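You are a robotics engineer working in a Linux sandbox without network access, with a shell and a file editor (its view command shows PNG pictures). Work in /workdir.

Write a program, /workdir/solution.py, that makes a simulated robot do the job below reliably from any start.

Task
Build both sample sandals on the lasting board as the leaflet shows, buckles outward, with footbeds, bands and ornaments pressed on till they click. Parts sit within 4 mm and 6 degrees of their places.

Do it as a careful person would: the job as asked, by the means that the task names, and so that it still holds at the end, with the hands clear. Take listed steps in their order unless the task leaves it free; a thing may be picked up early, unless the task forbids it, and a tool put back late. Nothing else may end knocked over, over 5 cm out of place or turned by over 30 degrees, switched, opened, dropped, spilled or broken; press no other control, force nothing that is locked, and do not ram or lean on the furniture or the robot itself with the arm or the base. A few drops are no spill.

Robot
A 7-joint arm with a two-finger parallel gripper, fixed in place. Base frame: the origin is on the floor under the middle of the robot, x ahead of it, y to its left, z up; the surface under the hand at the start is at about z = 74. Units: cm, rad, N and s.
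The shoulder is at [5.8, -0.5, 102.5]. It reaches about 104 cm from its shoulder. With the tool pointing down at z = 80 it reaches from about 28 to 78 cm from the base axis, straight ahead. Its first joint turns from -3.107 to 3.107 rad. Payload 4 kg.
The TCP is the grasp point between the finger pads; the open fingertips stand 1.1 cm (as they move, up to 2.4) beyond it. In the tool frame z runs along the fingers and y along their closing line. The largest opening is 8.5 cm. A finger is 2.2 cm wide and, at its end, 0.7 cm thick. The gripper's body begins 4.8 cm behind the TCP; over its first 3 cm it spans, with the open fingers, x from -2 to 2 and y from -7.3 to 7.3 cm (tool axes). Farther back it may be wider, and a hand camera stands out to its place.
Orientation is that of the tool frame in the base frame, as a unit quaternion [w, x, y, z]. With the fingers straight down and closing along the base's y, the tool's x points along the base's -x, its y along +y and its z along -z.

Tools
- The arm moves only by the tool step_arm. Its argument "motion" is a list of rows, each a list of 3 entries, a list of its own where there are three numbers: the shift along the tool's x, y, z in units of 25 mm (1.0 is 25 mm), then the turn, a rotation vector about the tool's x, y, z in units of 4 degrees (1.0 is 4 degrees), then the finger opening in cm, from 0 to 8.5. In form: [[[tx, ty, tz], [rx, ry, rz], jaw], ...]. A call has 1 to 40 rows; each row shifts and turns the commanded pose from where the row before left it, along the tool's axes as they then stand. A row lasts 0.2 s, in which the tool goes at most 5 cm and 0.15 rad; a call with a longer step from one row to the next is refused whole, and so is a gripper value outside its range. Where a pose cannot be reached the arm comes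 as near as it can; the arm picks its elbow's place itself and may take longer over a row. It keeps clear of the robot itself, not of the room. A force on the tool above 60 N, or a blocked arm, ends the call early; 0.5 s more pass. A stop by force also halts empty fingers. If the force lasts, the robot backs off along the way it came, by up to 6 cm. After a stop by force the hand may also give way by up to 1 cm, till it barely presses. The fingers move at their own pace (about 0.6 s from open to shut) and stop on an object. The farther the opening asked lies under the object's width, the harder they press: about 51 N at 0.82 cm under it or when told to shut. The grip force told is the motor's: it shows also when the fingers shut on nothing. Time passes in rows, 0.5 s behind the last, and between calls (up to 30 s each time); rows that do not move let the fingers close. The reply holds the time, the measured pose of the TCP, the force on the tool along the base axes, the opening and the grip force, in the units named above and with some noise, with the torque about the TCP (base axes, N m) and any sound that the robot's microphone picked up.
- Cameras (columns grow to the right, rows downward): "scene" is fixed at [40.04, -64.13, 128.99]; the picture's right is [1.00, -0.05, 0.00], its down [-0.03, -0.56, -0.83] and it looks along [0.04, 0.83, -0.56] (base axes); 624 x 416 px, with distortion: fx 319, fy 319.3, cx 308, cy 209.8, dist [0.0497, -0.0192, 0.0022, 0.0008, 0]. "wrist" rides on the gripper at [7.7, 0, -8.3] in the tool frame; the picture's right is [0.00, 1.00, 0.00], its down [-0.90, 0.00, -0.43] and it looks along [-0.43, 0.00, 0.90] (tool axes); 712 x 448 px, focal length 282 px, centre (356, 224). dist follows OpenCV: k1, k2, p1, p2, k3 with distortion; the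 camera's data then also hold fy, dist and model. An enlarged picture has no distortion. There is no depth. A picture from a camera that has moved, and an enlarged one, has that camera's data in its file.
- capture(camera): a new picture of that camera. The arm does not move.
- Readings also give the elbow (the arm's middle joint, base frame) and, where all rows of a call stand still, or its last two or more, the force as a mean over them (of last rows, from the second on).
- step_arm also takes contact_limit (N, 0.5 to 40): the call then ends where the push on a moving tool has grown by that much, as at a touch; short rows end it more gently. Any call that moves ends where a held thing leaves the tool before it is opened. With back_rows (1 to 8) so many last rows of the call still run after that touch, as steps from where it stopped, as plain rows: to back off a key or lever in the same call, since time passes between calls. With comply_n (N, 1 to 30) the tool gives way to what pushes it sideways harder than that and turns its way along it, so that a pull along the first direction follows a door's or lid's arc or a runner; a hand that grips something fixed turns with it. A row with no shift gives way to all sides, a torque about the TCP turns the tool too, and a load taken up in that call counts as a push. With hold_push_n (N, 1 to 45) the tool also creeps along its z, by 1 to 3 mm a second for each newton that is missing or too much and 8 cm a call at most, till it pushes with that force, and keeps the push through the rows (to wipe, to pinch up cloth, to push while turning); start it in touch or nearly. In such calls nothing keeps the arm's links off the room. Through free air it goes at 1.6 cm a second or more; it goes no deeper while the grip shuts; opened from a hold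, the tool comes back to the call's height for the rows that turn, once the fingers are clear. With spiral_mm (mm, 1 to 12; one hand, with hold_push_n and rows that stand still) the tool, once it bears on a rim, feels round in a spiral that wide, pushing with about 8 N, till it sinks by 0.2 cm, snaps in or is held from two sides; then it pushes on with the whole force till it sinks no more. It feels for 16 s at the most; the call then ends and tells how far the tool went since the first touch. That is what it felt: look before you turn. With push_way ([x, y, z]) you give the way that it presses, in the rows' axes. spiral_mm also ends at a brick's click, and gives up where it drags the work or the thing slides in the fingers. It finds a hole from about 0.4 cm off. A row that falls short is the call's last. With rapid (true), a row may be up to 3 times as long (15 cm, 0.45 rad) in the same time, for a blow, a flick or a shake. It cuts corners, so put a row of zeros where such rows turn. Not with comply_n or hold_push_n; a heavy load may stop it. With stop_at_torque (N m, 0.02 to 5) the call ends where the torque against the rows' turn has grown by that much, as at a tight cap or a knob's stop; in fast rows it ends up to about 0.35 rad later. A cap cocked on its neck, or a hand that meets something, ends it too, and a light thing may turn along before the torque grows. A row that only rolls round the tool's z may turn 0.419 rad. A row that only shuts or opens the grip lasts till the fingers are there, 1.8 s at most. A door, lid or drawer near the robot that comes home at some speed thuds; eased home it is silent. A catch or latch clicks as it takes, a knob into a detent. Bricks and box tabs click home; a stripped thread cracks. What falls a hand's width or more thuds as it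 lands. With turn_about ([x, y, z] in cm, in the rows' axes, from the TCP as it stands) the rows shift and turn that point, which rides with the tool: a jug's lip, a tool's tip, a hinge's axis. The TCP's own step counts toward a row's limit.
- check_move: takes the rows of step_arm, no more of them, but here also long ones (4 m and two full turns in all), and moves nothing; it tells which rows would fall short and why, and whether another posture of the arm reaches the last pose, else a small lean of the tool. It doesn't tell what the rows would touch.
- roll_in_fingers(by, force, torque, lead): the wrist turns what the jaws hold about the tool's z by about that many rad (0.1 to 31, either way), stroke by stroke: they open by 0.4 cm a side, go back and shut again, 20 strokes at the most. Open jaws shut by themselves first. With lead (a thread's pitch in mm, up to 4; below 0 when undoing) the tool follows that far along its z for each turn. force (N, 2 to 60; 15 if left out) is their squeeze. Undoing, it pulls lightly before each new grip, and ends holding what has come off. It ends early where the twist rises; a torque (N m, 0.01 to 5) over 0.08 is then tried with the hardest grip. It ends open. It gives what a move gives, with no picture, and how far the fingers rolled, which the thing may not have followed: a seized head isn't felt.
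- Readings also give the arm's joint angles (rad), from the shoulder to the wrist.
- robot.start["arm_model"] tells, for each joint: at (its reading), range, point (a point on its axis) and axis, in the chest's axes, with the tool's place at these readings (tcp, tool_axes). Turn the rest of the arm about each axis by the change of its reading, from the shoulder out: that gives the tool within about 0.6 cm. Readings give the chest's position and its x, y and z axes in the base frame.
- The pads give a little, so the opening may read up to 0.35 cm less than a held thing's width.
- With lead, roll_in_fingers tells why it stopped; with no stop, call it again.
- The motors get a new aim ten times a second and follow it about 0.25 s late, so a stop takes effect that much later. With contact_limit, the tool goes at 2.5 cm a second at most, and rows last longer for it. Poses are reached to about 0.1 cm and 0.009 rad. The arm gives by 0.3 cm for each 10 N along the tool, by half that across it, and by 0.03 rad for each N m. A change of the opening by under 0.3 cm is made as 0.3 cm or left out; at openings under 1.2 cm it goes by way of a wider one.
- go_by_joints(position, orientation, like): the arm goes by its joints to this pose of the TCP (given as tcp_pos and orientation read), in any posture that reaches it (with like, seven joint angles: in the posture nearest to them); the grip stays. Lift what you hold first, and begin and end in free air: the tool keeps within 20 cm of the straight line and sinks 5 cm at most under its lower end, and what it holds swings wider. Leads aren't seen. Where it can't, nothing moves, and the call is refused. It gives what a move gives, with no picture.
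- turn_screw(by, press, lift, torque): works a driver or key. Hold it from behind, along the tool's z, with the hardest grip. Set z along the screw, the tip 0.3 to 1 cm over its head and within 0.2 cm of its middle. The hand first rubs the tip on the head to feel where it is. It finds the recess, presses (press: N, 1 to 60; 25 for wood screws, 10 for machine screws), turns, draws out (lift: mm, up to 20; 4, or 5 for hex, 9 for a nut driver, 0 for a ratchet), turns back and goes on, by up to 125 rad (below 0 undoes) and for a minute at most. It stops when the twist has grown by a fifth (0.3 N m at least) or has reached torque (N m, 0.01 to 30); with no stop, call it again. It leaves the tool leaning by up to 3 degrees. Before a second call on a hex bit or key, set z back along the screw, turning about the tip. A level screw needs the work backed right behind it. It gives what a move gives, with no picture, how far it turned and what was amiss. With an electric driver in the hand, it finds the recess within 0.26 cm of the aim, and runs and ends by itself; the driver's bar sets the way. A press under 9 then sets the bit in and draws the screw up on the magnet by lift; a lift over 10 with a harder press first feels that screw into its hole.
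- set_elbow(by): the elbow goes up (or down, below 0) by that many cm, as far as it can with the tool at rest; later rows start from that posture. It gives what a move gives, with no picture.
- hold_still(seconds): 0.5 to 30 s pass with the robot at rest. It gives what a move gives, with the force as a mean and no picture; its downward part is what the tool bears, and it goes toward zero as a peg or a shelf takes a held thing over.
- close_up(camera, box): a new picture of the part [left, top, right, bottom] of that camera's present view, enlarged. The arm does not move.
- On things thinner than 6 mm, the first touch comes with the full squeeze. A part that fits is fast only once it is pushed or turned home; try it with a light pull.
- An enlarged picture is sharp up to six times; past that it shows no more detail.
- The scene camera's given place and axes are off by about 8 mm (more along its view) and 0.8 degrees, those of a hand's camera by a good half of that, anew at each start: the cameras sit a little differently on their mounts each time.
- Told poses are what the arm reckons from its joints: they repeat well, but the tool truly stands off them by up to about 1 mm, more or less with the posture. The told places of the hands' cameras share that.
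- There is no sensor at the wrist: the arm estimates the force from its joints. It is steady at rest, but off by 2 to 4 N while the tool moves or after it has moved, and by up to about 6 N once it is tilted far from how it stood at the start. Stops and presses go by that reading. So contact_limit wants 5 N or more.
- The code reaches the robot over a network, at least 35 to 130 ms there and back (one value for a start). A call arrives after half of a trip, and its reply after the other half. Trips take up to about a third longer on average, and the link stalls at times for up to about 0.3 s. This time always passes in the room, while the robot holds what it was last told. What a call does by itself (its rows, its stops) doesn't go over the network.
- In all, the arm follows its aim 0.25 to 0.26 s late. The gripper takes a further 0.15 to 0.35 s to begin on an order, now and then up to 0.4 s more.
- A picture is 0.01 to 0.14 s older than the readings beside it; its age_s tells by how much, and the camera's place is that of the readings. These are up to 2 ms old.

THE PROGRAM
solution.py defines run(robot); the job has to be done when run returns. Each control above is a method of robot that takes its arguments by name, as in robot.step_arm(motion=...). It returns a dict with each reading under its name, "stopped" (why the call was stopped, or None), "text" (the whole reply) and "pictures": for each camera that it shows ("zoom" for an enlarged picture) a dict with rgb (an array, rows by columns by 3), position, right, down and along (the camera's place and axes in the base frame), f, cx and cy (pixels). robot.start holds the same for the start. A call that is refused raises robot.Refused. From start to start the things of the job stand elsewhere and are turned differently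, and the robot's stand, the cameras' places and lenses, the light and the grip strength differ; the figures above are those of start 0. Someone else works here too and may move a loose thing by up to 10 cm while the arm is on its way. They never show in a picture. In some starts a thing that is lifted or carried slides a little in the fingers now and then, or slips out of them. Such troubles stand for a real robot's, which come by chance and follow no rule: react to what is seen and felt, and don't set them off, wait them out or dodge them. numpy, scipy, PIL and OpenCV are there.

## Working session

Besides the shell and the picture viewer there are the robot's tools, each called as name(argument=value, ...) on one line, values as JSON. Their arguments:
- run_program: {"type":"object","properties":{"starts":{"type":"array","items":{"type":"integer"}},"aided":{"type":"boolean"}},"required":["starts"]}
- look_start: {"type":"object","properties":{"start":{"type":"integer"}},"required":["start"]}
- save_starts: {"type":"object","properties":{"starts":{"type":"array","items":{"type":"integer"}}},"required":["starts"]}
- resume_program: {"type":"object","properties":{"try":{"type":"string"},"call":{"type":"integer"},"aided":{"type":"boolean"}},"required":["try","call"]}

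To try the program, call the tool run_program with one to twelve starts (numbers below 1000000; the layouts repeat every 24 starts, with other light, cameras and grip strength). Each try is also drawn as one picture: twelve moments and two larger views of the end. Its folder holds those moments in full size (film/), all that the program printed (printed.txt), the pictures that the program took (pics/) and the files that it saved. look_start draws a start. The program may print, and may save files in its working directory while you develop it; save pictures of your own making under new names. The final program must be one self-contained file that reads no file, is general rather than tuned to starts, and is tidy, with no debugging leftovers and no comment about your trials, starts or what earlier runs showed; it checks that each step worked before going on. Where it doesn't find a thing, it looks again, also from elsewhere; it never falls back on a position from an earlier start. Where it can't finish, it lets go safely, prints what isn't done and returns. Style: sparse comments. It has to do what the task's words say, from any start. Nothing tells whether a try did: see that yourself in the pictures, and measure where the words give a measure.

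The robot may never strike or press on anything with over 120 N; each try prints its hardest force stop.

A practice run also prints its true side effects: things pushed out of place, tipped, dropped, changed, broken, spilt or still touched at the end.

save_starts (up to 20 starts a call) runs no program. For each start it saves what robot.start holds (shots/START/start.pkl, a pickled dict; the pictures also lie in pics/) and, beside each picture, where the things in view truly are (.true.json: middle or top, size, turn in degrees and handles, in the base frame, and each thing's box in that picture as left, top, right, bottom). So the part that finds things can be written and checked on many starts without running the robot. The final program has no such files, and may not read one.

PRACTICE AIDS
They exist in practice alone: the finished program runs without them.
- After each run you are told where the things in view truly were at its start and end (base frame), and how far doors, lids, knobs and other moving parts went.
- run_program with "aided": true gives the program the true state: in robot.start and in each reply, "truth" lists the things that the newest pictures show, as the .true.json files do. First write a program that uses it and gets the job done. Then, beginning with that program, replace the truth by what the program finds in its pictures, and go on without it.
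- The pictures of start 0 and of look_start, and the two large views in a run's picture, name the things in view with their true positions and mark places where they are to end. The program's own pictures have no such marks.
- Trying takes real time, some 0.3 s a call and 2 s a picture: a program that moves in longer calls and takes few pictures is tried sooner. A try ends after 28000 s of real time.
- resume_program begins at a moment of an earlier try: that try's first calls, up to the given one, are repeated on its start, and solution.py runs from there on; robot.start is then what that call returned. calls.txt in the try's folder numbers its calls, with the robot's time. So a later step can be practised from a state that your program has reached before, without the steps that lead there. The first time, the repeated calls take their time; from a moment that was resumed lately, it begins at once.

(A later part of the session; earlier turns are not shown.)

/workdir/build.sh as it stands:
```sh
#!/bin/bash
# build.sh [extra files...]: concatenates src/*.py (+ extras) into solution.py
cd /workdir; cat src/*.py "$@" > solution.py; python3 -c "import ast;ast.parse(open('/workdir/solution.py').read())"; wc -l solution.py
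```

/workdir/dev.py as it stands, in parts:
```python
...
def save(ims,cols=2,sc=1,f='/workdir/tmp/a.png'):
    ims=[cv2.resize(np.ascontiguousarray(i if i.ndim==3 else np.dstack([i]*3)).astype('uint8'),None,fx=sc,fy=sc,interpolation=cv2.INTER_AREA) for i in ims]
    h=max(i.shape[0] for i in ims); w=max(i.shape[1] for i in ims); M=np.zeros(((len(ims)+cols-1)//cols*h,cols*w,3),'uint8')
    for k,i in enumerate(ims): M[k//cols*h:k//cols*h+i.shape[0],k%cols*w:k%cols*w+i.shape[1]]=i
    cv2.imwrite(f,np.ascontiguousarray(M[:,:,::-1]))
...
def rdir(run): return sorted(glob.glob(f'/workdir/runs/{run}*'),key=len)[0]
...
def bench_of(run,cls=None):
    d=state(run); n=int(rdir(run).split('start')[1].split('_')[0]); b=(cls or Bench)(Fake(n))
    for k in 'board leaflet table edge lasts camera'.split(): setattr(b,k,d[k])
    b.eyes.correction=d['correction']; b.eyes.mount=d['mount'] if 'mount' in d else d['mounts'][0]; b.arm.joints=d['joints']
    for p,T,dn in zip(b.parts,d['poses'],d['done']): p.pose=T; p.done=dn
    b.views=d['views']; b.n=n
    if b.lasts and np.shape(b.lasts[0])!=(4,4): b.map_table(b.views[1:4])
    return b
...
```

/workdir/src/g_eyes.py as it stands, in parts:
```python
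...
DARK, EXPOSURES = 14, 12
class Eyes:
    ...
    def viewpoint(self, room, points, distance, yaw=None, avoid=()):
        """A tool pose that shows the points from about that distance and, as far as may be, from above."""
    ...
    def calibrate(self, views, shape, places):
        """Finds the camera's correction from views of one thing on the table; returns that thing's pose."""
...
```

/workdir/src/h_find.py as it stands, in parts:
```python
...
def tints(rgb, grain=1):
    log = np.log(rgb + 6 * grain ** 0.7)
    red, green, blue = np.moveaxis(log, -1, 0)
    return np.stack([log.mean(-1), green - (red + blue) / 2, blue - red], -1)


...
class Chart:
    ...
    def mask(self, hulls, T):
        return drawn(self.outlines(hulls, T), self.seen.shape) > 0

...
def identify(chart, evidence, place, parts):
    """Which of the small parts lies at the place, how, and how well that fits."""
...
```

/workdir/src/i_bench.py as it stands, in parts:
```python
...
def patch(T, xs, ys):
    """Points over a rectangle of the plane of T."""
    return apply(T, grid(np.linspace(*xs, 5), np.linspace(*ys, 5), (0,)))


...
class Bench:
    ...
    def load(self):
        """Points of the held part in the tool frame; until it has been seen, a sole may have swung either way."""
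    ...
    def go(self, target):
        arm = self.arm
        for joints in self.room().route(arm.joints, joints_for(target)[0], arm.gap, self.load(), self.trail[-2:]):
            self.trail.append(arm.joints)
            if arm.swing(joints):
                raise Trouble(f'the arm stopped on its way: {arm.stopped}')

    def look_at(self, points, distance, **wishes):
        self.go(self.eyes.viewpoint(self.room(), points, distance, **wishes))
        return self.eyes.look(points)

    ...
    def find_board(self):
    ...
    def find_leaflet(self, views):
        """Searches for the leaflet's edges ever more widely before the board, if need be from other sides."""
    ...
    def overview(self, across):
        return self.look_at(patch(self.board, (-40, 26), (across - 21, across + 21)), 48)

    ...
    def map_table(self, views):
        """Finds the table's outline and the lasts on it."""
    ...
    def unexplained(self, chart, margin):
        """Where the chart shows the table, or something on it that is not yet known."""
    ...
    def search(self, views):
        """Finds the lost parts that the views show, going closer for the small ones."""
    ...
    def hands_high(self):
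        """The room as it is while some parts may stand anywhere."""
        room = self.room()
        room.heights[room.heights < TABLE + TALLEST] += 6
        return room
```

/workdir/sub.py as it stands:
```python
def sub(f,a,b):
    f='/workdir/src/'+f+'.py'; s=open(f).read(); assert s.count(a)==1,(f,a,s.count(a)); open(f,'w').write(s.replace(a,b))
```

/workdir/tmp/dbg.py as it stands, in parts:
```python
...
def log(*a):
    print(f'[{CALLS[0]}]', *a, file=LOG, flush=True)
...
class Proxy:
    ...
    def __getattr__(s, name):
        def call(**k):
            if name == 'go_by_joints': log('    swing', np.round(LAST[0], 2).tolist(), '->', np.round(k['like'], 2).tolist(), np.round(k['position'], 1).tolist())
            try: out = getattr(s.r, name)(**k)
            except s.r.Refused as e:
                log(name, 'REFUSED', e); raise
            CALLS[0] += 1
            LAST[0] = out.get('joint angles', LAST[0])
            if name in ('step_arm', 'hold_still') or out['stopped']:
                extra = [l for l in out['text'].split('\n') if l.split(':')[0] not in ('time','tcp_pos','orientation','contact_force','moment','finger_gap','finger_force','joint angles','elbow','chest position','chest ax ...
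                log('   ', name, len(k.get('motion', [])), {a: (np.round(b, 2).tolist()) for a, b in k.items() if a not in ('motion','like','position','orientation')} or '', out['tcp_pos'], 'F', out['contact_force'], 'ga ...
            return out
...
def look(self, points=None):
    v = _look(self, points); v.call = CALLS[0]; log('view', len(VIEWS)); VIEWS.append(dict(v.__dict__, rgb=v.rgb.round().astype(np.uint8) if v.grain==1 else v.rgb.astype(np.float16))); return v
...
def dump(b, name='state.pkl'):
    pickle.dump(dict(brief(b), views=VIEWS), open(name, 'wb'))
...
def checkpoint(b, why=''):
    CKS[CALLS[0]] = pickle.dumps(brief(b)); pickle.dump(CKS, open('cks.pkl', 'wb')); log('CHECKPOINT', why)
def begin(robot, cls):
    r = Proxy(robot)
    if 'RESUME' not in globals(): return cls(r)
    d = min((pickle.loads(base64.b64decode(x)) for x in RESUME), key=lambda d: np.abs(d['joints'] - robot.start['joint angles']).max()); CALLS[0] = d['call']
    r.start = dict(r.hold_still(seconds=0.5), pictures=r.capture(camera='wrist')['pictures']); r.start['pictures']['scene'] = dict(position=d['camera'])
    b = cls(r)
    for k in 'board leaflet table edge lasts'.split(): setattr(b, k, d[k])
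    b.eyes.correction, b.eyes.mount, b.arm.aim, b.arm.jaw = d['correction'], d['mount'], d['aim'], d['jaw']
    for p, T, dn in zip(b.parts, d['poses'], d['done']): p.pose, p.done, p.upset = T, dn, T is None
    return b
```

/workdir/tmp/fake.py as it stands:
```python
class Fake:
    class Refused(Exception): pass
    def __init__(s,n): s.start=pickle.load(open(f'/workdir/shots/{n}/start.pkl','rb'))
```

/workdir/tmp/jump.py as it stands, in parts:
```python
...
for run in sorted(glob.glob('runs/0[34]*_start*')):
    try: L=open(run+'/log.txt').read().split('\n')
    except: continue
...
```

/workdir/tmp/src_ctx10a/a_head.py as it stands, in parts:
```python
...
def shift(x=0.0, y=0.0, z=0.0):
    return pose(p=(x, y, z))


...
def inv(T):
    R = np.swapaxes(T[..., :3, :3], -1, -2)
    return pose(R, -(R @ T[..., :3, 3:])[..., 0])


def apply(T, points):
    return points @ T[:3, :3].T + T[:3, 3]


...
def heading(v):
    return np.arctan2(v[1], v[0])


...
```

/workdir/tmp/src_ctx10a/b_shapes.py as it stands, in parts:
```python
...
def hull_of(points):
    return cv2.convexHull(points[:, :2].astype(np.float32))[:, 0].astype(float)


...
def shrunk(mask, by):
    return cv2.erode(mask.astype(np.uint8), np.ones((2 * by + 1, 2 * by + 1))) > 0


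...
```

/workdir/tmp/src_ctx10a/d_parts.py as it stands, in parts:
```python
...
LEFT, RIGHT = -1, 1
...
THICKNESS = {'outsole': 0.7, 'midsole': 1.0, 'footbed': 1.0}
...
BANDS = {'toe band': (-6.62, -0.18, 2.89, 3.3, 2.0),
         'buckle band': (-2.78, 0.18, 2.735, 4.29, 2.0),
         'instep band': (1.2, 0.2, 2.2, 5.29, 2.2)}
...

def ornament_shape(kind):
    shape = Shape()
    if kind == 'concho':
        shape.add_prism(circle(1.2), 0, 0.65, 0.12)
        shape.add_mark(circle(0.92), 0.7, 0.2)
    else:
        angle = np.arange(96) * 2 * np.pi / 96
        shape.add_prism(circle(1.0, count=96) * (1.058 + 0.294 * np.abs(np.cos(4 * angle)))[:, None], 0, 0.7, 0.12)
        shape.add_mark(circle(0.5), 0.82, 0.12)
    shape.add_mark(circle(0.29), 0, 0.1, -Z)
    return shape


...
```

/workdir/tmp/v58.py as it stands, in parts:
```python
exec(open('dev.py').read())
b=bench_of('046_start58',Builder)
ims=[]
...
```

save_starts(starts=[320,321,322,323,324,325,326,327,328,329,330,331,332,333,334,335,336,337,338,339])

```text
shots/320: start.pkl, pics/000_scene.true.json, pics/000_wrist.true.json
shots/321: start.pkl, pics/000_scene.true.json, pics/000_wrist.true.json
shots/322: start.pkl, pics/000_scene.true.json, pics/000_wrist.true.json
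shots/323: start.pkl, pics/000_scene.true.json, pics/000_wrist.true.json
shots/324: start.pkl, pics/000_scene.true.json, pics/000_wrist.true.json
shots/325: start.pkl, pics/000_scene.true.json, pics/000_wrist.true.json
shots/326: start.pkl, pics/000_scene.true.json, pics/000_wrist.true.json
shots/327: start.pkl, pics/000_scene.true.json, pics/000_wrist.true.json
shots/328: start.pkl, pics/000_scene.true.json, pics/000_wrist.true.json
shots/329: start.pkl, pics/000_scene.true.json, pics/000_wrist.true.json
shots/330: start.pkl, pics/000_scene.true.json, pics/000_wrist.true.json
shots/331: start.pkl, pics/000_scene.true.json, pics/000_wrist.true.json
shots/332: start.pkl, pics/000_scene.true.json, pics/000_wrist.true.json
shots/333: start.pkl, pics/000_scene.true.json, pics/000_wrist.true.json
shots/334: start.pkl, pics/000_scene.true.json, pics/000_wrist.true.json
shots/335: start.pkl, pics/000_scene.true.json, pics/000_wrist.true.json
shots/336: start.pkl, pics/000_scene.true.json, pics/000_wrist.true.json
shots/337: start.pkl, pics/000_scene.true.json, pics/000_wrist.true.json
shots/338: start.pkl, pics/000_scene.true.json, pics/000_wrist.true.json
shots/339: start.pkl, pics/000_scene.true.json, pics/000_wrist.true.json
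```

save_starts(starts=[340,341,342,343,344,345,346,347,348,349,350,351,352,353,354,355,356,357,358,359])

```text
shots/340: start.pkl, pics/000_scene.true.json, pics/000_wrist.true.json
shots/341: start.pkl, pics/000_scene.true.json, pics/000_wrist.true.json
shots/342: start.pkl, pics/000_scene.true.json, pics/000_wrist.true.json
shots/343: start.pkl, pics/000_scene.true.json, pics/000_wrist.true.json
shots/344: start.pkl, pics/000_scene.true.json, pics/000_wrist.true.json
shots/345: start.pkl, pics/000_scene.true.json, pics/000_wrist.true.json
shots/346: start.pkl, pics/000_scene.true.json, pics/000_wrist.true.json
shots/347: start.pkl, pics/000_scene.true.json, pics/000_wrist.true.json
shots/348: start.pkl, pics/000_scene.true.json, pics/000_wrist.true.json
shots/349: start.pkl, pics/000_scene.true.json, pics/000_wrist.true.json
shots/350: start.pkl, pics/000_scene.true.json, pics/000_wrist.true.json
shots/351: start.pkl, pics/000_scene.true.json, pics/000_wrist.true.json
shots/352: start.pkl, pics/000_scene.true.json, pics/000_wrist.true.json
shots/353: start.pkl, pics/000_scene.true.json, pics/000_wrist.true.json
shots/354: start.pkl, pics/000_scene.true.json, pics/000_wrist.true.json
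shots/355: start.pkl, pics/000_scene.true.json, pics/000_wrist.true.json
shots/356: start.pkl, pics/000_scene.true.json, pics/000_wrist.true.json
shots/357: start.pkl, pics/000_scene.true.json, pics/000_wrist.true.json
shots/358: start.pkl, pics/000_scene.true.json, pics/000_wrist.true.json
shots/359: start.pkl, pics/000_scene.true.json, pics/000_wrist.true.json
```

save_starts(starts=[360,361,362,363,364,365,366,367,368,369,370,371,372,373,374,375,376,377,378,379])

```text
shots/360: start.pkl, pics/000_scene.true.json, pics/000_wrist.true.json
shots/361: start.pkl, pics/000_scene.true.json, pics/000_wrist.true.json
shots/362: start.pkl, pics/000_scene.true.json, pics/000_wrist.true.json
shots/363: start.pkl, pics/000_scene.true.json, pics/000_wrist.true.json
shots/364: start.pkl, pics/000_scene.true.json, pics/000_wrist.true.json
shots/365: start.pkl, pics/000_scene.true.json, pics/000_wrist.true.json
shots/366: start.pkl, pics/000_scene.true.json, pics/000_wrist.true.json
shots/367: start.pkl, pics/000_scene.true.json, pics/000_wrist.true.json
shots/368: start.pkl, pics/000_scene.true.json, pics/000_wrist.true.json
shots/369: start.pkl, pics/000_scene.true.json, pics/000_wrist.true.json
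shots/370: start.pkl, pics/000_scene.true.json, pics/000_wrist.true.json
shots/371: start.pkl, pics/000_scene.true.json, pics/000_wrist.true.json
shots/372: start.pkl, pics/000_scene.true.json, pics/000_wrist.true.json
shots/373: start.pkl, pics/000_scene.true.json, pics/000_wrist.true.json
shots/374: start.pkl, pics/000_scene.true.json, pics/000_wrist.true.json
shots/375: start.pkl, pics/000_scene.true.json, pics/000_wrist.true.json
shots/376: start.pkl, pics/000_scene.true.json, pics/000_wrist.true.json
shots/377: start.pkl, pics/000_scene.true.json, pics/000_wrist.true.json
shots/378: start.pkl, pics/000_scene.true.json, pics/000_wrist.true.json
shots/379: start.pkl, pics/000_scene.true.json, pics/000_wrist.true.json
```

save_starts(starts=[380,381,382,383,384,385,386,387,388,389,390,391,392,393,394,395,396,397,398,399])

```text
shots/380: start.pkl, pics/000_scene.true.json, pics/000_wrist.true.json
shots/381: start.pkl, pics/000_scene.true.json, pics/000_wrist.true.json
shots/382: start.pkl, pics/000_scene.true.json, pics/000_wrist.true.json
shots/383: start.pkl, pics/000_scene.true.json, pics/000_wrist.true.json
shots/384: start.pkl, pics/000_scene.true.json, pics/000_wrist.true.json
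shots/385: start.pkl, pics/000_scene.true.json, pics/000_wrist.true.json
shots/386: start.pkl, pics/000_scene.true.json, pics/000_wrist.true.json
shots/387: start.pkl, pics/000_scene.true.json, pics/000_wrist.true.json
shots/388: start.pkl, pics/000_scene.true.json, pics/000_wrist.true.json
shots/389: start.pkl, pics/000_scene.true.json, pics/000_wrist.true.json
shots/390: start.pkl, pics/000_scene.true.json, pics/000_wrist.true.json
shots/391: start.pkl, pics/000_scene.true.json, pics/000_wrist.true.json
shots/392: start.pkl, pics/000_scene.true.json, pics/000_wrist.true.json
shots/393: start.pkl, pics/000_scene.true.json, pics/000_wrist.true.json
shots/394: start.pkl, pics/000_scene.true.json, pics/000_wrist.true.json
shots/395: start.pkl, pics/000_scene.true.json, pics/000_wrist.true.json
shots/396: start.pkl, pics/000_scene.true.json, pics/000_wrist.true.json
shots/397: start.pkl, pics/000_scene.true.json, pics/000_wrist.true.json
shots/398: start.pkl, pics/000_scene.true.json, pics/000_wrist.true.json
shots/399: start.pkl, pics/000_scene.true.json, pics/000_wrist.true.json
```

save_starts(starts=[400,401,402,403,404,405,406,407,408,409,410,411,412,413,414,415,416,417,418,419])

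```text
shots/400: start.pkl, pics/000_scene.true.json, pics/000_wrist.true.json
shots/401: start.pkl, pics/000_scene.true.json, pics/000_wrist.true.json
shots/402: start.pkl, pics/000_scene.true.json, pics/000_wrist.true.json
shots/403: start.pkl, pics/000_scene.true.json, pics/000_wrist.true.json
shots/404: start.pkl, pics/000_scene.true.json, pics/000_wrist.true.json
shots/405: start.pkl, pics/000_scene.true.json, pics/000_wrist.true.json
shots/406: start.pkl, pics/000_scene.true.json, pics/000_wrist.true.json
shots/407: start.pkl, pics/000_scene.true.json, pics/000_wrist.true.json
shots/408: start.pkl, pics/000_scene.true.json, pics/000_wrist.true.json
shots/409: start.pkl, pics/000_scene.true.json, pics/000_wrist.true.json
shots/410: start.pkl, pics/000_scene.true.json, pics/000_wrist.true.json
shots/411: start.pkl, pics/000_scene.true.json, pics/000_wrist.true.json
shots/412: start.pkl, pics/000_scene.true.json, pics/000_wrist.true.json
shots/413: start.pkl, pics/000_scene.true.json, pics/000_wrist.true.json
shots/414: start.pkl, pics/000_scene.true.json, pics/000_wrist.true.json
shots/415: start.pkl, pics/000_scene.true.json, pics/000_wrist.true.json
shots/416: start.pkl, pics/000_scene.true.json, pics/000_wrist.true.json
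shots/417: start.pkl, pics/000_scene.true.json, pics/000_wrist.true.json
shots/418: start.pkl, pics/000_scene.true.json, pics/000_wrist.true.json
shots/419: start.pkl, pics/000_scene.true.json, pics/000_wrist.true.json
```

```bash
cd /workdir && cat > tmp/m.py <<'E'
exec(open('dev.py').read())
R=[]
for d in glob.glob('shots/*'):
    n=int(d.split('/')[1]); w=cv2.imread(f'{d}/pics/000_wrist.png')[:,:,::-1]; s=cv2.imread(f'{d}/pics/000_scene.png')[:,:,::-1]
    c=tints(cv2.GaussianBlur(w.astype('float32'),(0,0),1)).reshape(-1,3); g=(c[:,1]>.07)&(np.abs(c[:,2])<.6)&(c[:,0]>3)
    t=np.median(c[g],0) if g.mean()>.02 else np.full(3,np.nan)
    R.append((n,(s.max(-1)<14).mean(),(w.max(-1)<14).mean(),(w.max(-1)>250).mean(),*t,np.std(c[g,0])))
R=np.array(R); print(len(R))
names='n sdark wdark sat light green blue spread'.split(); pick=[]
for k in range(1,8):
    o=R[np.argsort(np.nan_to_num(R[:,k],nan=np.nanmedian(R[:,k])))]
    print(names[k],'med',np.nanmedian(R[:,k]).round(3),'low',[(int(r[0]),round(float(r[k]),2)) for r in o[:4]] if k>3 else '','high',[(int(r[0]),round(float(r[k]),2)) for r in o[-6:]])
print('nan',R[np.isnan(R[:,4]),0])
E
python tmp/m.py 2>/dev/null
```

```text
204
sdark med 0.019 low  high [(228, 0.09), (303, 0.1), (335, 0.24), (306, 0.36), (58, 0.43), (358, 0.49)]
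wdark med 0.019 low  high [(327, 0.09), (419, 0.11), (335, 0.19), (306, 0.38), (358, 0.44), (58, 0.58)]
sat med 0.001 low  high [(255, 0.05), (361, 0.05), (317, 0.05), (348, 0.07), (373, 0.09), (386, 0.1)]
light med 4.864 low [(58, 4.11), (334, 4.32), (358, 4.4), (335, 4.43)] high [(326, 5.15), (11, 5.16), (374, 5.18), (412, 5.21), (408, 5.22), (373, 5.23)]
green med 0.157 low [(313, 0.12), (12, 0.12), (219, 0.13), (412, 0.13)] high [(383, 0.18), (323, 0.18), (353, 0.18), (20, 0.18), (233, 0.19), (237, 0.19)]
blue med -0.089 low [(305, -0.36), (236, -0.26), (397, -0.26), (370, -0.24)] high [(320, 0.04), (335, 0.07), (358, 0.08), (361, 0.09), (13, 0.09), (206, 0.1)]
spread med 0.416 low [(375, 0.27), (249, 0.27), (384, 0.27), (336, 0.28)] high [(377, 0.71), (334, 0.71), (22, 0.72), (390, 0.73), (332, 0.74), (412, 0.75)]
nan []
```

```bash
cd /workdir && cat > tmp/m2.py <<'E'
exec(open('dev.py').read())
ims=[]
for n in (306,335,358,303,334,419,305,373,386,412):
  for c in ('scene','wrist'):
    im=cv2.resize(cv2.imread(f'shots/{n}/pics/000_{c}.png')[:,:,::-1],(624,416)).copy(); cv2.putText(im,str(n),(10,50),0,1.6,(255,0,0),4); ims.append(im)
save(ims,4,.66)
E
python tmp/m2.py
```

```text
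(no output)
```

View /workdir/tmp/a.png

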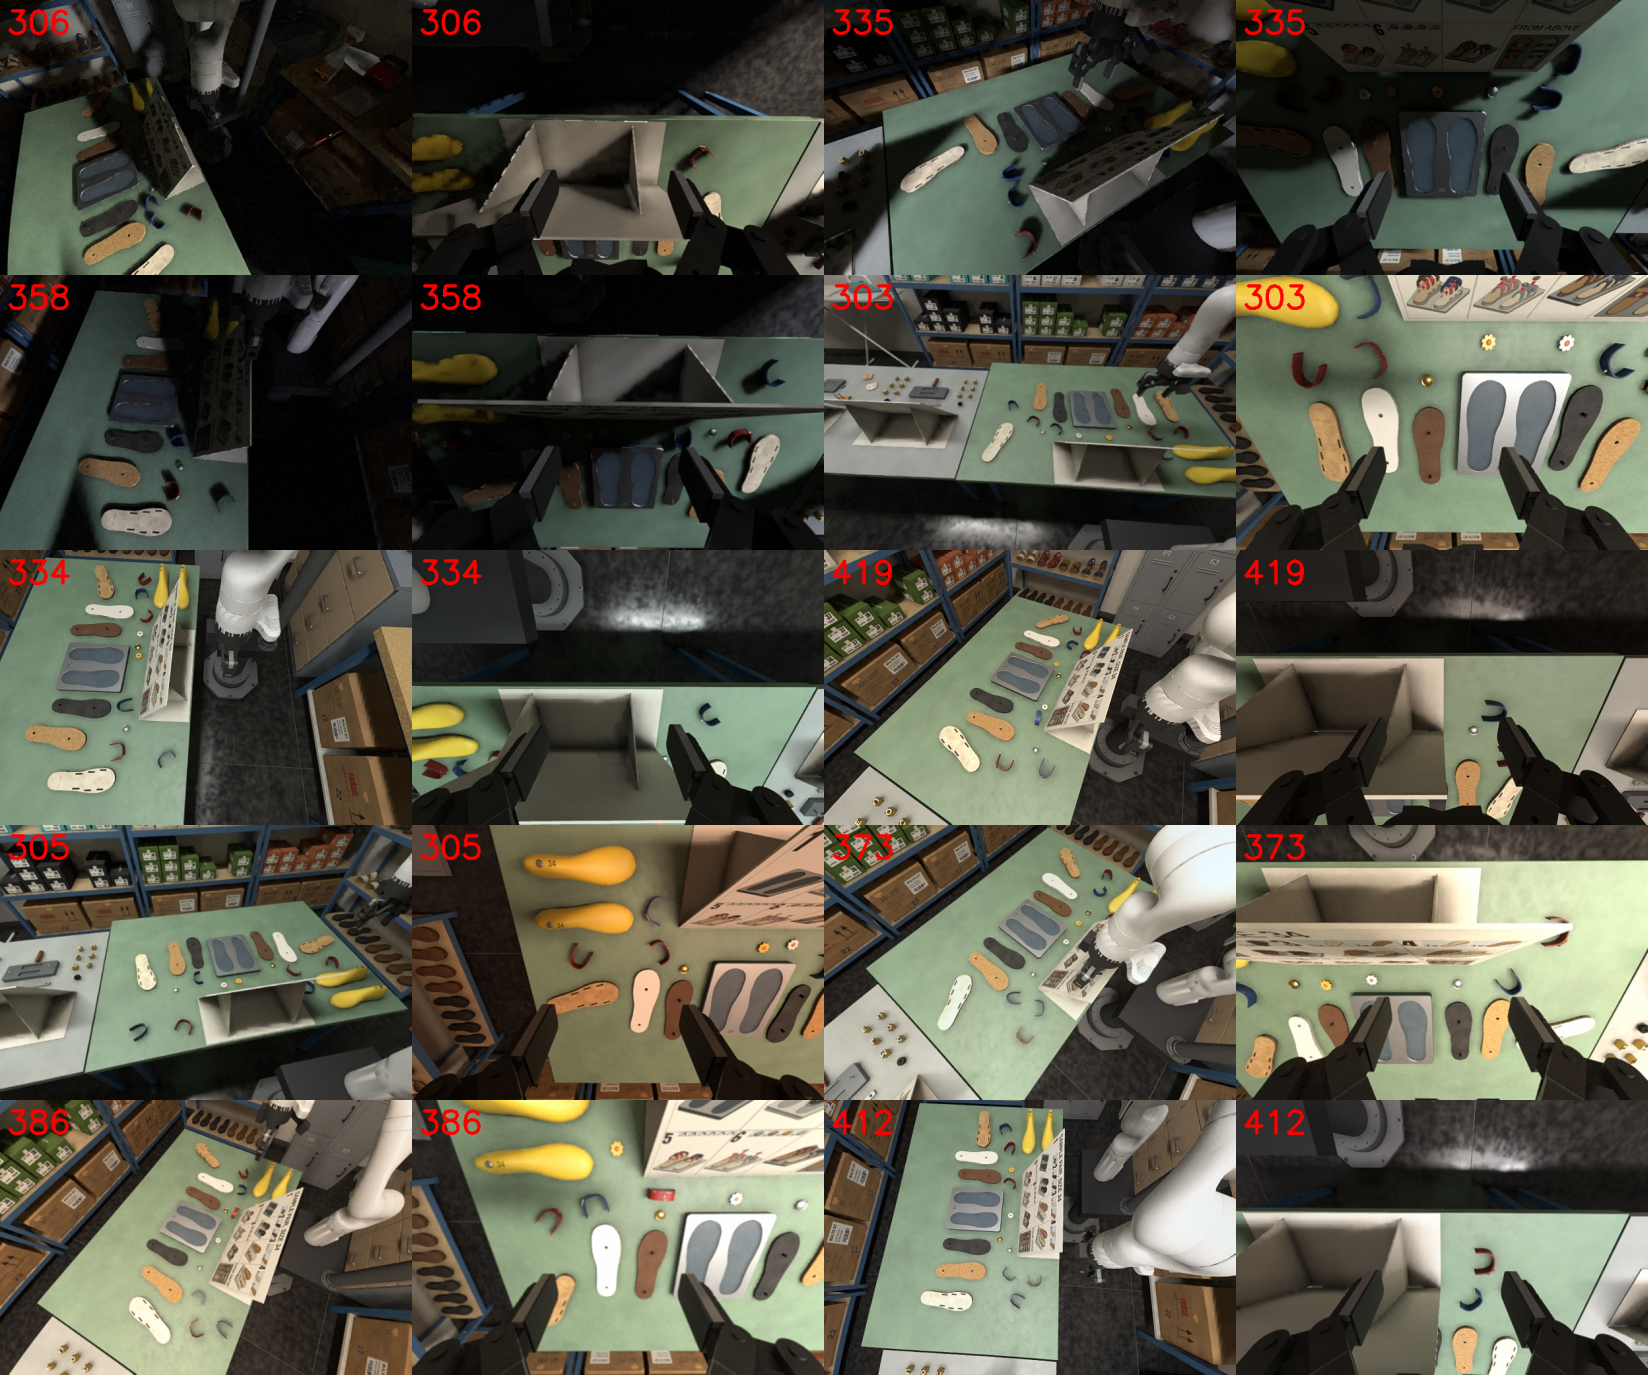

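```bash
cd /workdir && python - <<'E'
from sub import sub
sub('g_eyes','''        self.arm, self.correction, self.hard_light = arm, np.eye(4), False
''','''        self.arm, self.correction = arm, np.eye(4)
        self.hard_light = dark_share(arm.robot.start['pictures']['scene']) > 0.12
''')
sub('g_eyes','''DARK, EXPOSURES = 14, 12

''','''EXPOSURES = 12


def dark_share(picture):
    return (np.max(picture['rgb'], -1) < 14).mean()

''')
sub('g_eyes',"(np.max(pictures[0]['rgb'], -1) < DARK).mean() > 0.03","dark_share(pictures[0]) > 0.03")
sub('h_find','(np.abs(colours[:, 2]) < 0.4)','(np.abs(colours[:, 2] + 0.15) < 0.55)')
E
sed -i "s/r.start\['pictures'\]\['scene'\] = dict(position=d\['camera'\])/r.start['pictures']['scene'] = dict(r.capture(camera='scene')['pictures']['scene'], position=d['camera'])/" tmp/dbg.py
cat > tmp/x10.py <<'E'
PLACES = %s
def run(robot):
    b = begin(robot, Builder)
    try:
        b.find_board()
        middle = b.look_at(patch(b.board, (-26, 14), (-24, 24)), 48)
        b.find_leaflet([middle])
        sides = [b.overview(across) for across in (-38, 38)]
        b.calibrate([middle])
        views = [middle, *sides]
        for view in views:
            view.camera = view.told @ b.eyes.correction
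        b.find_leaflet(views)
        b.map_table(views)
        checkpoint(b, 'mapped')
        b.edge = hull_of(patch(b.board, (-45, 35), (-60, 60)))
        for x, y in PLACES[min(PLACES, key=lambda c: np.linalg.norm(b.camera - c))]:
            area = patch(shift(x, y, 75), (-6, 6), (-6, 6))
            b.go(b.eyes.viewpoint(b.hands_high(), area, 27))
            log('AT', x, y)
            b.eyes.look(area)
    except Exception:
        import traceback; traceback.print_exc()
    dump(b)
E
python - <<'E'
import json,pickle
P={}
for n in (306,335,358,305,373,386):
    T={}
    for c in ('scene','wrist'):
        for t in json.load(open(f'/workdir/shots/{n}/pics/000_{c}.true.json'))['things']:
            if 'band' in t['name'] or 'ornament' in t['name']: T[tuple(t['centre'][:2])]=1
    s=pickle.load(open(f'/workdir/shots/{n}/start.pkl','rb')); P[tuple(float(x) for x in s['pictures']['scene']['position'])]=sorted(T,key=lambda p:p[1]); print(n,len(T))
s=open('/workdir/tmp/x10.py').read(); open('/workdir/tmp/x10.py','w').write(s%repr(P))
E
./build.sh tmp/dbg.py tmp/x10.py
```

```text
306 10
335 10
358 10
305 10
373 10
386 10
2372 solution.py
```

run_program(starts=[306,335,358,305,386])

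```text
start 306: the program ran to its end; ended at 90 s after 235 calls; force stops 0; side effects: none; picture: runs/053_start306/film.png
truly, at the start (base frame, cm): left outsole middle [73.9, 10.7, 75.1], turned 95.0 degrees; left midsole middle [72.8, 55.7, 74.5], turned 91.0 degrees; right outsole middle [73.6, 46.5, 75.1], turned 90.0 degrees; right midsole middle [72.8, 0.4, 74.5], turned 87.0 degrees; left footbed middle [71.5, -21.6, 74.5], turned -45.0 degrees; toe band middle [55.5, 16.6, 76.0], turned 90.0 degrees; flower ornament middle [54.8, 29.2, 74.5], turned 0.0 degrees; buckle band middle [41.6, 60.1, 75.0], turned -43.0 degrees; instep band middle [48.8, 1.8, 75.1], turned 68.0 degrees; concho ornament middle [57.4, -14.7, 74.5], turned -124.0 degrees; right footbed middle [64.3, 69.7, 74.5], turned -72.0 degrees; toe band middle [56.8, 56.4, 75.0], turned 117.0 degrees; flower ornament middle [55.0, 25.0, 74.5], turned 92.0 degrees; buckle band middle [69.9, -7.8, 75.0], turned -172.0 degrees; instep band middle [56.8, 47.8, 75.1], turned -3.0 degrees; concho ornament middle [55.6, 42.4, 74.5], turned -176.0 degrees
truly, at the end (base frame, cm): left outsole middle [73.9, 10.7, 75.1], turned 95.0 degrees; left midsole middle [72.8, 55.7, 74.5], turned 91.0 degrees; right outsole middle [73.6, 46.5, 75.1], turned 90.0 degrees; right midsole middle [72.8, 0.4, 74.5], turned 87.0 degrees; left footbed middle [71.5, -21.6, 74.5], turned -45.0 degrees; buckle band middle [41.6, 60.1, 75.0], turned -43.0 degrees; right footbed middle [64.3, 69.7, 74.5], turned -72.0 degrees; toe band middle [56.8, 56.4, 75.0], turned 117.0 degrees; buckle band middle [69.9, -7.8, 75.0], turned -172.0 degrees; instep band middle [56.8, 47.8, 75.1],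 turned -3.0 degrees; concho ornament middle [55.6, 42.4, 74.5], turned -176.0 degrees; leaflet middle [41.6, 28.7, 87.3], turned 89.0 degrees

start 335: the program ran to its end; ended at 96 s after 236 calls; force stops 0; side effects: none; picture: runs/053_start335/film.png
truly, at the start (base frame, cm): left outsole middle [63.0, 0.5, 75.1], turned 92.0 degrees; left midsole middle [69.1, 45.9, 74.5], turned 98.0 degrees; right outsole middle [64.2, 34.5, 75.1], turned 88.0 degrees; right midsole middle [64.6, -9.2, 74.5], turned 91.0 degrees; left footbed middle [57.0, -27.9, 74.5], turned -10.0 degrees; toe band middle [45.7, -8.4, 75.0], turned 136.0 degrees; flower ornament middle [46.0, -0.3, 74.5], turned 44.0 degrees; buckle band middle [27.1, 47.0, 75.0], turned -5.0 degrees; instep band middle [47.1, -17.9, 75.1], turned -9.0 degrees; concho ornament middle [45.3, 5.9, 74.5], turned 113.0 degrees; right footbed middle [62.1, 64.3, 74.5], turned 14.0 degrees; toe band middle [38.9, 45.1, 75.0], turned -180.0 degrees; flower ornament middle [45.5, 17.0, 74.5], turned 113.0 degrees; buckle band middle [29.2, -8.2, 75.0], turned -136.0 degrees; instep band middle [46.8, 42.8, 75.1], turned 175.0 degrees; concho ornament middle [45.5, 29.7, 74.5], turned 81.0 degrees
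truly, at the end (base frame, cm): left outsole middle [63.0, 0.5, 75.1], turned 92.0 degrees; left midsole middle [69.1, 45.9, 74.5], turned 98.0 degrees; right outsole middle [64.2, 34.5, 75.1], turned 88.0 degrees; right midsole middle [64.6, -9.2, 74.5], turned 91.0 degrees; left footbed middle [57.0, -27.9, 74.5], turned -10.0 degrees; toe band middle [45.7, -8.4, 75.0], turned 136.0 degrees; flower ornament middle [46.0, -0.3, 74.5], turned 44.0 degrees; buckle band middle [27.1, 47.0, 75.0], turned -5.0 degrees; instep band middle [47.1, -17.9, 75.1], turned -9.0 degrees; concho ornament middle [45.3, 5.9, 74.5], turned 113.0 degrees; right footbed middle [62.1, 64.3, 74.5], turned 14.0 degrees; toe band middle [38.9, 45.1, 75.0], turned -180.0 degrees; flower ornament middle [45.5, 17.0, 74.5], turned 113.0 degrees; buckle band middle [29.2, -8.2, 75.0], turned -136.0 degrees; instep band middle [46.8, 42.8, 75.1], turned 175.0 degrees; concho ornament middle [45.5, 29.7, 74.5], turned 81.0 degrees

start 358: the program ran to its end; ended at 107 s after 235 calls; force stops 0; side effects: none; picture: runs/053_start358/film.png
truly, at the start (base frame, cm): left outsole middle [71.0, 14.6, 75.1], turned 94.0 degrees; left midsole middle [74.6, 60.9, 74.5], turned 83.0 degrees; right outsole middle [68.5, 49.9, 75.1], turned 87.0 degrees; right midsole middle [66.9, 4.3, 74.5], turned 87.0 degrees; left footbed middle [73.2, -13.2, 74.5], turned 24.0 degrees; toe band middle [48.9, 6.8, 75.0], turned -119.0 degrees; flower ornament middle [51.3, 15.6, 74.5], turned -14.0 degrees; buckle band middle [51.5, 65.1, 75.0], turned -74.0 degrees; instep band middle [53.9, -15.1, 75.1], turned 146.0 degrees; concho ornament middle [51.4, 22.1, 74.5], turned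 92.0 degrees; right footbed middle [61.6, 74.8, 74.5], turned 92.0 degrees; toe band middle [34.5, 66.8, 75.0], turned 39.0 degrees; flower ornament middle [50.3, 26.6, 74.5], turned 70.0 degrees; buckle band middle [53.7, -6.5, 75.0], turned 12.0 degrees; instep band middle [52.2, 48.8, 75.1], turned 105.0 degrees; concho ornament middle [50.4, 57.3, 74.5], turned 17.0 degrees
truly, at the end (base frame, cm): left outsole middle [71.0, 14.6, 75.1], turned 94.0 degrees; left midsole middle [74.6, 60.9, 74.5], turned 83.0 degrees; right outsole middle [68.5, 49.9, 75.1], turned 87.0 degrees; right midsole middle [66.9, 4.3, 74.5], turned 87.0 degrees; left footbed middle [73.2, -13.2, 74.5], turned 24.0 degrees; toe band middle [48.9, 6.8, 75.0], turned -119.0 degrees; flower ornament middle [51.3, 15.6, 74.5], turned -14.0 degrees; buckle band middle [51.5, 65.1, 75.0], turned -74.0 degrees; instep band middle [53.9, -15.1, 75.1], turned 146.0 degrees; concho ornament middle [51.4, 22.1, 74.5], turned 92.0 degrees; right footbed middle [61.6, 74.8, 74.5], turned 92.0 degrees; toe band middle [34.5, 66.8, 75.0], turned 39.0 degrees; buckle band middle [53.7, -6.5, 75.0], turned 12.0 degrees; instep band middle [52.2, 48.8, 75.1], turned 105.0 degrees; concho ornament middle [50.4, 57.3, 74.5], turned 17.0 degrees; leaflet middle [36.6, 33.0, 87.3], turned 90.0 degrees

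start 305: the program ran to its end; ended at 81 s after 37 calls; force stops 0; side effects: none; picture: runs/053_start305/film.png
truly, at the start (base frame, cm): left outsole middle [71.3, 5.5, 75.1], turned 91.0 degrees; left midsole middle [70.2, 50.5, 74.5], turned 92.0 degrees; right outsole middle [72.5, 40.3, 75.1], turned -90.0 degrees; right midsole middle [67.9, -5.0, 74.5], turned 85.0 degrees; left footbed middle [66.1, -23.2, 74.5], turned 18.0 degrees; toe band middle [51.7, -1.5, 75.0], turned -148.0 degrees; flower ornament middle [50.1, 31.5, 74.5], turned 119.0 degrees; buckle band middle [35.0, 51.0, 75.0], turned 61.0 degrees; instep band middle [53.8, -22.6, 75.1], turned 60.0 degrees; concho ornament middle [57.0, 5.3, 74.5], turned -144.0 degrees; right footbed middle [64.3, 65.5, 74.5], turned 101.0 degrees; toe band middle [55.7, 42.4, 75.0], turned -175.0 degrees; flower ornament middle [50.9, 24.4, 74.5], turned 106.0 degrees; buckle band middle [42.1, -3.8, 75.0], turned -23.0 degrees; instep band middle [36.4, 66.9, 75.1], turned 23.0 degrees; concho ornament middle [51.8, 52.3, 74.5], turned 140.0 degrees
truly, at the end (base frame, cm): left outsole middle [71.3, 5.5, 75.1], turned 91.0 degrees; left midsole middle [70.2, 50.5, 74.5], turned 92.0 degrees; right outsole middle [72.5, 40.3, 75.1], turned -90.0 degrees; left footbed middle [66.1, -23.2, 74.5], turned 18.0 degrees; toe band middle [51.7, -1.5, 75.0], turned -148.0 degrees; flower ornament middle [50.1, 31.5, 74.5], turned 119.0 degrees; buckle band middle [35.0, 51.0, 75.0], turned 61.0 degrees; right footbed middle [64.3, 65.5, 74.5], turned 101.0 degrees; toe band middle [55.7, 42.4, 75.0], turned -175.0 degrees; flower ornament middle [50.9, 24.4, 74.5], turned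 106.0 degrees; buckle band middle [42.1, -3.8, 75.0], turned -23.0 degrees; instep band middle [36.4, 66.9, 75.1], turned 23.0 degrees; concho ornament middle [51.8, 52.3, 74.5], turned 140.0 degrees; thumb nut middle [66.0, 94.0, 74.7], turned 0.0 degrees; leaflet middle [36.6, 23.0, 87.3], turned 90.0 degrees

start 386: the program ran to its end; ended at 92 s after 38 calls; force stops 0; side effects: none; picture: runs/053_start386/film.png
truly, at the start (base frame, cm): left outsole middle [64.9, 4.9, 75.1], turned 85.0 degrees; left midsole middle [59.8, 53.3, 74.5], turned 82.0 degrees; right outsole middle [65.6, 40.5, 75.1], turned 90.0 degrees; right midsole middle [63.4, -7.0, 74.5], turned 88.0 degrees; left footbed middle [76.8, -23.1, 74.5], turned -119.0 degrees; toe band middle [45.2, 6.0, 76.0], turned 87.0 degrees; flower ornament middle [46.5, 23.7, 74.5], turned 94.0 degrees; buckle band middle [37.9, 61.7, 75.0], turned 141.0 degrees; instep band middle [50.9, -19.8, 75.1], turned -137.0 degrees; concho ornament middle [50.2, 6.6, 74.5], turned 87.0 degrees; right footbed middle [56.1, 67.1, 74.5], turned -105.0 degrees; toe band middle [42.3, 50.5, 75.0], turned -12.0 degrees; flower ornament middle [36.6, -3.9, 74.5], turned -28.0 degrees; buckle band middle [47.7, -9.2, 75.0], turned -74.0 degrees; instep band middle [28.7, 56.1, 75.1], turned 83.0 degrees; concho ornament middle [48.0, 39.7, 74.5], turned 18.0 degrees
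truly, at the end (base frame, cm): left outsole middle [64.9, 4.9, 75.1], turned 85.0 degrees; left midsole middle [59.8, 53.3, 74.5], turned 82.0 degrees; right outsole middle [65.6, 40.5, 75.1], turned 90.0 degrees; right midsole middle [63.4, -7.0, 74.5], turned 88.0 degrees; left footbed middle [76.8, -23.1, 74.5], turned -119.0 degrees; toe band middle [45.2, 6.0, 76.0], turned 87.0 degrees; flower ornament middle [46.5, 23.7, 74.5], turned 94.0 degrees; buckle band middle [37.9, 61.7, 75.0], turned 141.0 degrees; instep band middle [50.9, -19.8, 75.1], turned -137.0 degrees; concho ornament middle [50.2, 6.6, 74.5], turned 87.0 degrees; right footbed middle [56.1, 67.1, 74.5], turned -105.0 degrees; toe band middle [42.3, 50.5, 75.0], turned -12.0 degrees; buckle band middle [47.7, -9.2, 75.0], turned -74.0 degrees; instep band middle [28.7, 56.1, 75.1], turned 83.0 degrees; concho ornament middle [48.0, 39.7, 74.5], turned 18.0 degrees; leaflet middle [32.0, 22.8, 87.3], turned 91.0 degrees
```

```bash
cd /workdir && python - <<'E'
from sub import sub
sub('h_find','''        light, green, blue = np.moveaxis(self.colours, -1, 0).copy()
        self.bare = self.seen & (green > -0.06) & (blue > -0.3) & (blue < 0.15)
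        if self.bare.sum() > 20 * scale ** 2:
            self.colours[..., 0] -= np.percentile(light[self.bare], 60)
        if view.grain < 1:
            # A deep shadow takes on the hue of what is near; small pale things stand out from it by their lightness.
            around = cv2.morphologyEx(cv2.blur(light, (3, 3)), cv2.MORPH_OPEN, np.ones((int(3 * scale) | 1,) * 2))
            shade = self.seen & (light < -1.0)
            self.bare[shade] = ((green > -0.13) & (blue > -0.7) & (light < around + 0.35))[shade]
''','''        _, green, blue = np.moveaxis(self.colours, -1, 0)
        self.bare = self.seen & (green > -0.06) & (blue > -0.3) & (blue < 0.15)
        if view.grain < 1:
            self.even_out()
        elif self.bare.sum() > 20 * scale ** 2:
            self.colours[..., 0] -= np.percentile(self.colours[self.bare, 0], 60)

    def even_out(self):
        """Tells bare table in deep shadows, which take on the hue of what is near, and takes these shadows out."""
        light, green, blue = np.moveaxis(self.colours, -1, 0)
        around = cv2.medianBlur(np.clip(170 + 50 * light, 0, 255).astype(np.uint8), int(5 * self.scale) | 1) / 50 - 3.4
        shade, pale = self.seen & (light < -0.8), light > around + 0.4
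        self.bare[shade] = ((green > -0.13) & (blue > -0.7) & ~pale)[shade]
        weight = (self.bare & (green > -0.06)) * np.exp(2 * light, dtype=np.float32)
        sums = np.dstack([self.colours * weight[..., None], weight]).astype(np.float32)
        sums = sum(cv2.GaussianBlur(sums, (0, 0), reach * self.scale) / reach ** 5 for reach in (1, 3))
        self.colours -= sums[..., :3] / (sums[..., 3:] + 1e-9)
''')
E
cat > tmp/ev.py <<'E'
exec(open('dev.py').read())
def tr(n):
    T={}
    for c in ['scene','wrist']:
        for t in json.load(open(f'/workdir/shots/{n}/pics/000_{c}.true.json'))['things']: T[(t['name'],tuple(t['centre']))]=t
    return list(T.values())
def ok(p,T,n):
    c=apply(T,(p.points.min(0)+p.points.max(0))/2); ts=tr(n)
    if p.kind in THICKNESS: t=[t for t in ts if t['name']==p.name][0]
    else:
        t=min([t for t in ts if p.kind in t['name']],key=lambda t:np.linalg.norm(c-t['centre']))
        same=[u for u in json.load(open(f'/workdir/shots/{n}/pics/000_scene.true.json'))['things'] if p.kind in u['name']]
        if len(same)==2 and (same[p.side==RIGHT]['centre']!=t['centre']): return 'SIDE'
    per=360 if p.kind in THICKNESS else 180 if p.kind in BANDS else 45 if p.kind=='flower' else 1e-3
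    dy=(np.degrees(heading(T[:,1]))-t['yaw']+per/2)%per-per/2; e=np.linalg.norm((c-t['centre'])[:2])
    return 'ok' if e<.6 and (abs(dy)<6 or p.kind in BANDS) else f'BAD({e:.1f},{dy:.0f})'
def pic(chart):
    c=chart.colours; im=np.dstack([c[...,0]-c[...,2]/2-c[...,1]/3,c[...,0]+2*c[...,1]/3+.15,c[...,0]+c[...,2]/2-c[...,1]/3])
    return (np.clip(110*np.exp(.7*im),0,255)*chart.seen[...,None])
RUNS=sys.argv[2:] or ['046_start58','053_start306','053_start335','053_start358','053_start305','053_start386']
wide,near=[],[]
for run in RUNS:
    b=bench_of(run,Builder); n=b.n; views=b.views[-17:-14]
    if 'w' in sys.argv[1]:
        b.map_table(views); e=apply(inv(b.board),np.c_[b.edge,np.full(len(b.edge),74)])
        print(n,'edge',e.min(0)[:2].round(),e.max(0)[:2].round(),'lasts',[apply(inv(b.board),T[:3,3])[:2].round().tolist() for T in b.lasts])
        b.examine=lambda place,r:P.append(place); P=[]; b.search(views)
        print('  ',[p.name+':'+('LOST' if p.pose is None else ok(p,p.pose,n)) for p in b.parts[:6] if p.pose is None or ok(p,p.pose,n)!='ok'],len(P),'places; missed',[t['name'] for t in tr(n) if ('band' in t['name'] or 'orna' in t['name']) and min(np.linalg.norm((q-t['centre'])[:2]) for q in P)>3])
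        for v in views:
            chart=b.chart(v,v.camera[:3,3],45,3.5); im=pic(chart); cv2.polylines(im,[np.round((b.edge-chart.origin)*3.5).astype(int)],True,(255,0,0)); wide+=[im,np.dstack([chart.bare*150+chart.seen*60]*3)]
    if 's' in sys.argv[1]:
        A=[[float(x) for x in l.split()[2:4]] for l in open(rdir(run)+'/log.txt') if '] AT ' in l]; out=[]
        b.edge=hull_of(patch(b.board,(-45,35),(-60,60)))
        for v,p in zip(b.views[-10:],A):
            place=np.r_[p,75]; chart=b.chart(v,place,7,10); ev=b.unexplained(chart,.1)&~chart.bare
            part,T,share=identify(chart,ev,place,b.small_parts)
            out.append('NONE' if part is None else f'{part.kind[:3]}:{ok(part,T,n)}:{share:.2f}')
            im=pic(chart); im[ev&~shrunk(ev,1)]=(255,255,0)
            if T is not None: m=chart.mask(part.shape.hulls,T); im[m&~shrunk(m,1)]=(255,0,255)
            near.append(im)
        print(n,*out)
if wide: save(wide,6,.9)
if near: save(near,10,1.25,'/workdir/tmp/b.png')
E
python tmp/ev.py ws
```

```text
58 edge [-39. -16.] [37. 60.] lasts []
   ['left outsole:LOST', 'right midsole:LOST', 'left footbed:LOST'] 3 places; missed ['toe band', 'flower ornament', 'instep band', 'concho ornament', 'flower ornament', 'buckle band', 'concho ornament']
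58 NONE ins:ok:0.88 toe:ok:0.93 con:ok:0.99 flo:ok:0.72 flo:ok:0.66 toe:ok:0.84 buc:ok:0.62 con:ok:0.90 ins:ok:0.70
306 edge [-39.   4.] [37. 59.] lasts []
   ['left outsole:LOST', 'right midsole:LOST', 'left footbed:LOST'] 7 places; missed ['toe band', 'flower ornament', 'instep band', 'concho ornament', 'flower ornament', 'buckle band']
306 con:ok:0.97 buc:ok:0.90 ins:ok:0.93 toe:ok:0.88 flo:ok:0.80 flo:ok:0.90 con:ok:0.94 ins:ok:0.99 toe:ok:0.95 buc:ok:0.47
335 edge [-38.   3.] [27. 56.] lasts []
   ['left outsole:LOST', 'right outsole:BAD(1.1,-0)', 'left midsole:BAD(0.6,0)', 'right midsole:LOST', 'left footbed:LOST', 'right footbed:BAD(1.0,-0)'] 8 places; missed ['toe band', 'flower ornament', 'instep band', 'concho ornament', 'flower ornament', 'buckle band']
335 ins:ok:0.93 toe:ok:0.92 buc:ok:0.91 flo:ok:1.00 con:ok:0.96 flo:ok:0.99 con:ok:0.97 ins:ok:0.88 toe:ok:0.97 buc:ok:0.95
358 edge [-40.   4.] [37. 60.] lasts []
   ['left outsole:LOST', 'right midsole:LOST', 'left footbed:LOST'] 6 places; missed ['toe band', 'flower ornament', 'instep band', 'concho ornament', 'flower ornament', 'buckle band']
358 ins:ok:0.88 buc:ok:0.74 toe:ok:0.92 flo:ok:0.94 con:ok:0.94 flo:ok:0.92 NONE con:ok:0.94 NONE toe:ok:0.98
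305 edge [-40. -56.] [38. 60.] lasts [[-23.0, -43.0], [-33.0, -42.0]]
   [] 11 places; missed ['instep band']
305 ins:ok:0.99 buc:ok:0.91 toe:ok:0.94 con:ok:0.92 flo:ok:0.69 flo:ok:0.88 toe:ok:0.99 buc:ok:0.92 con:ok:0.81 ins:ok:0.94
386 edge [-40. -58.] [39. 60.] lasts [[-34.0, -43.0], [-23.0, -43.0]]
   ['right footbed:LOST'] 10 places; missed []
386 ins:ok:0.93 buc:ok:0.88 flo:ok:0.85 toe:ok:0.93 con:ok:0.82 flo:ok:1.00 con:ok:0.74 toe:ok:0.92 ins:ok:0.91 buc:ok:0.93
```

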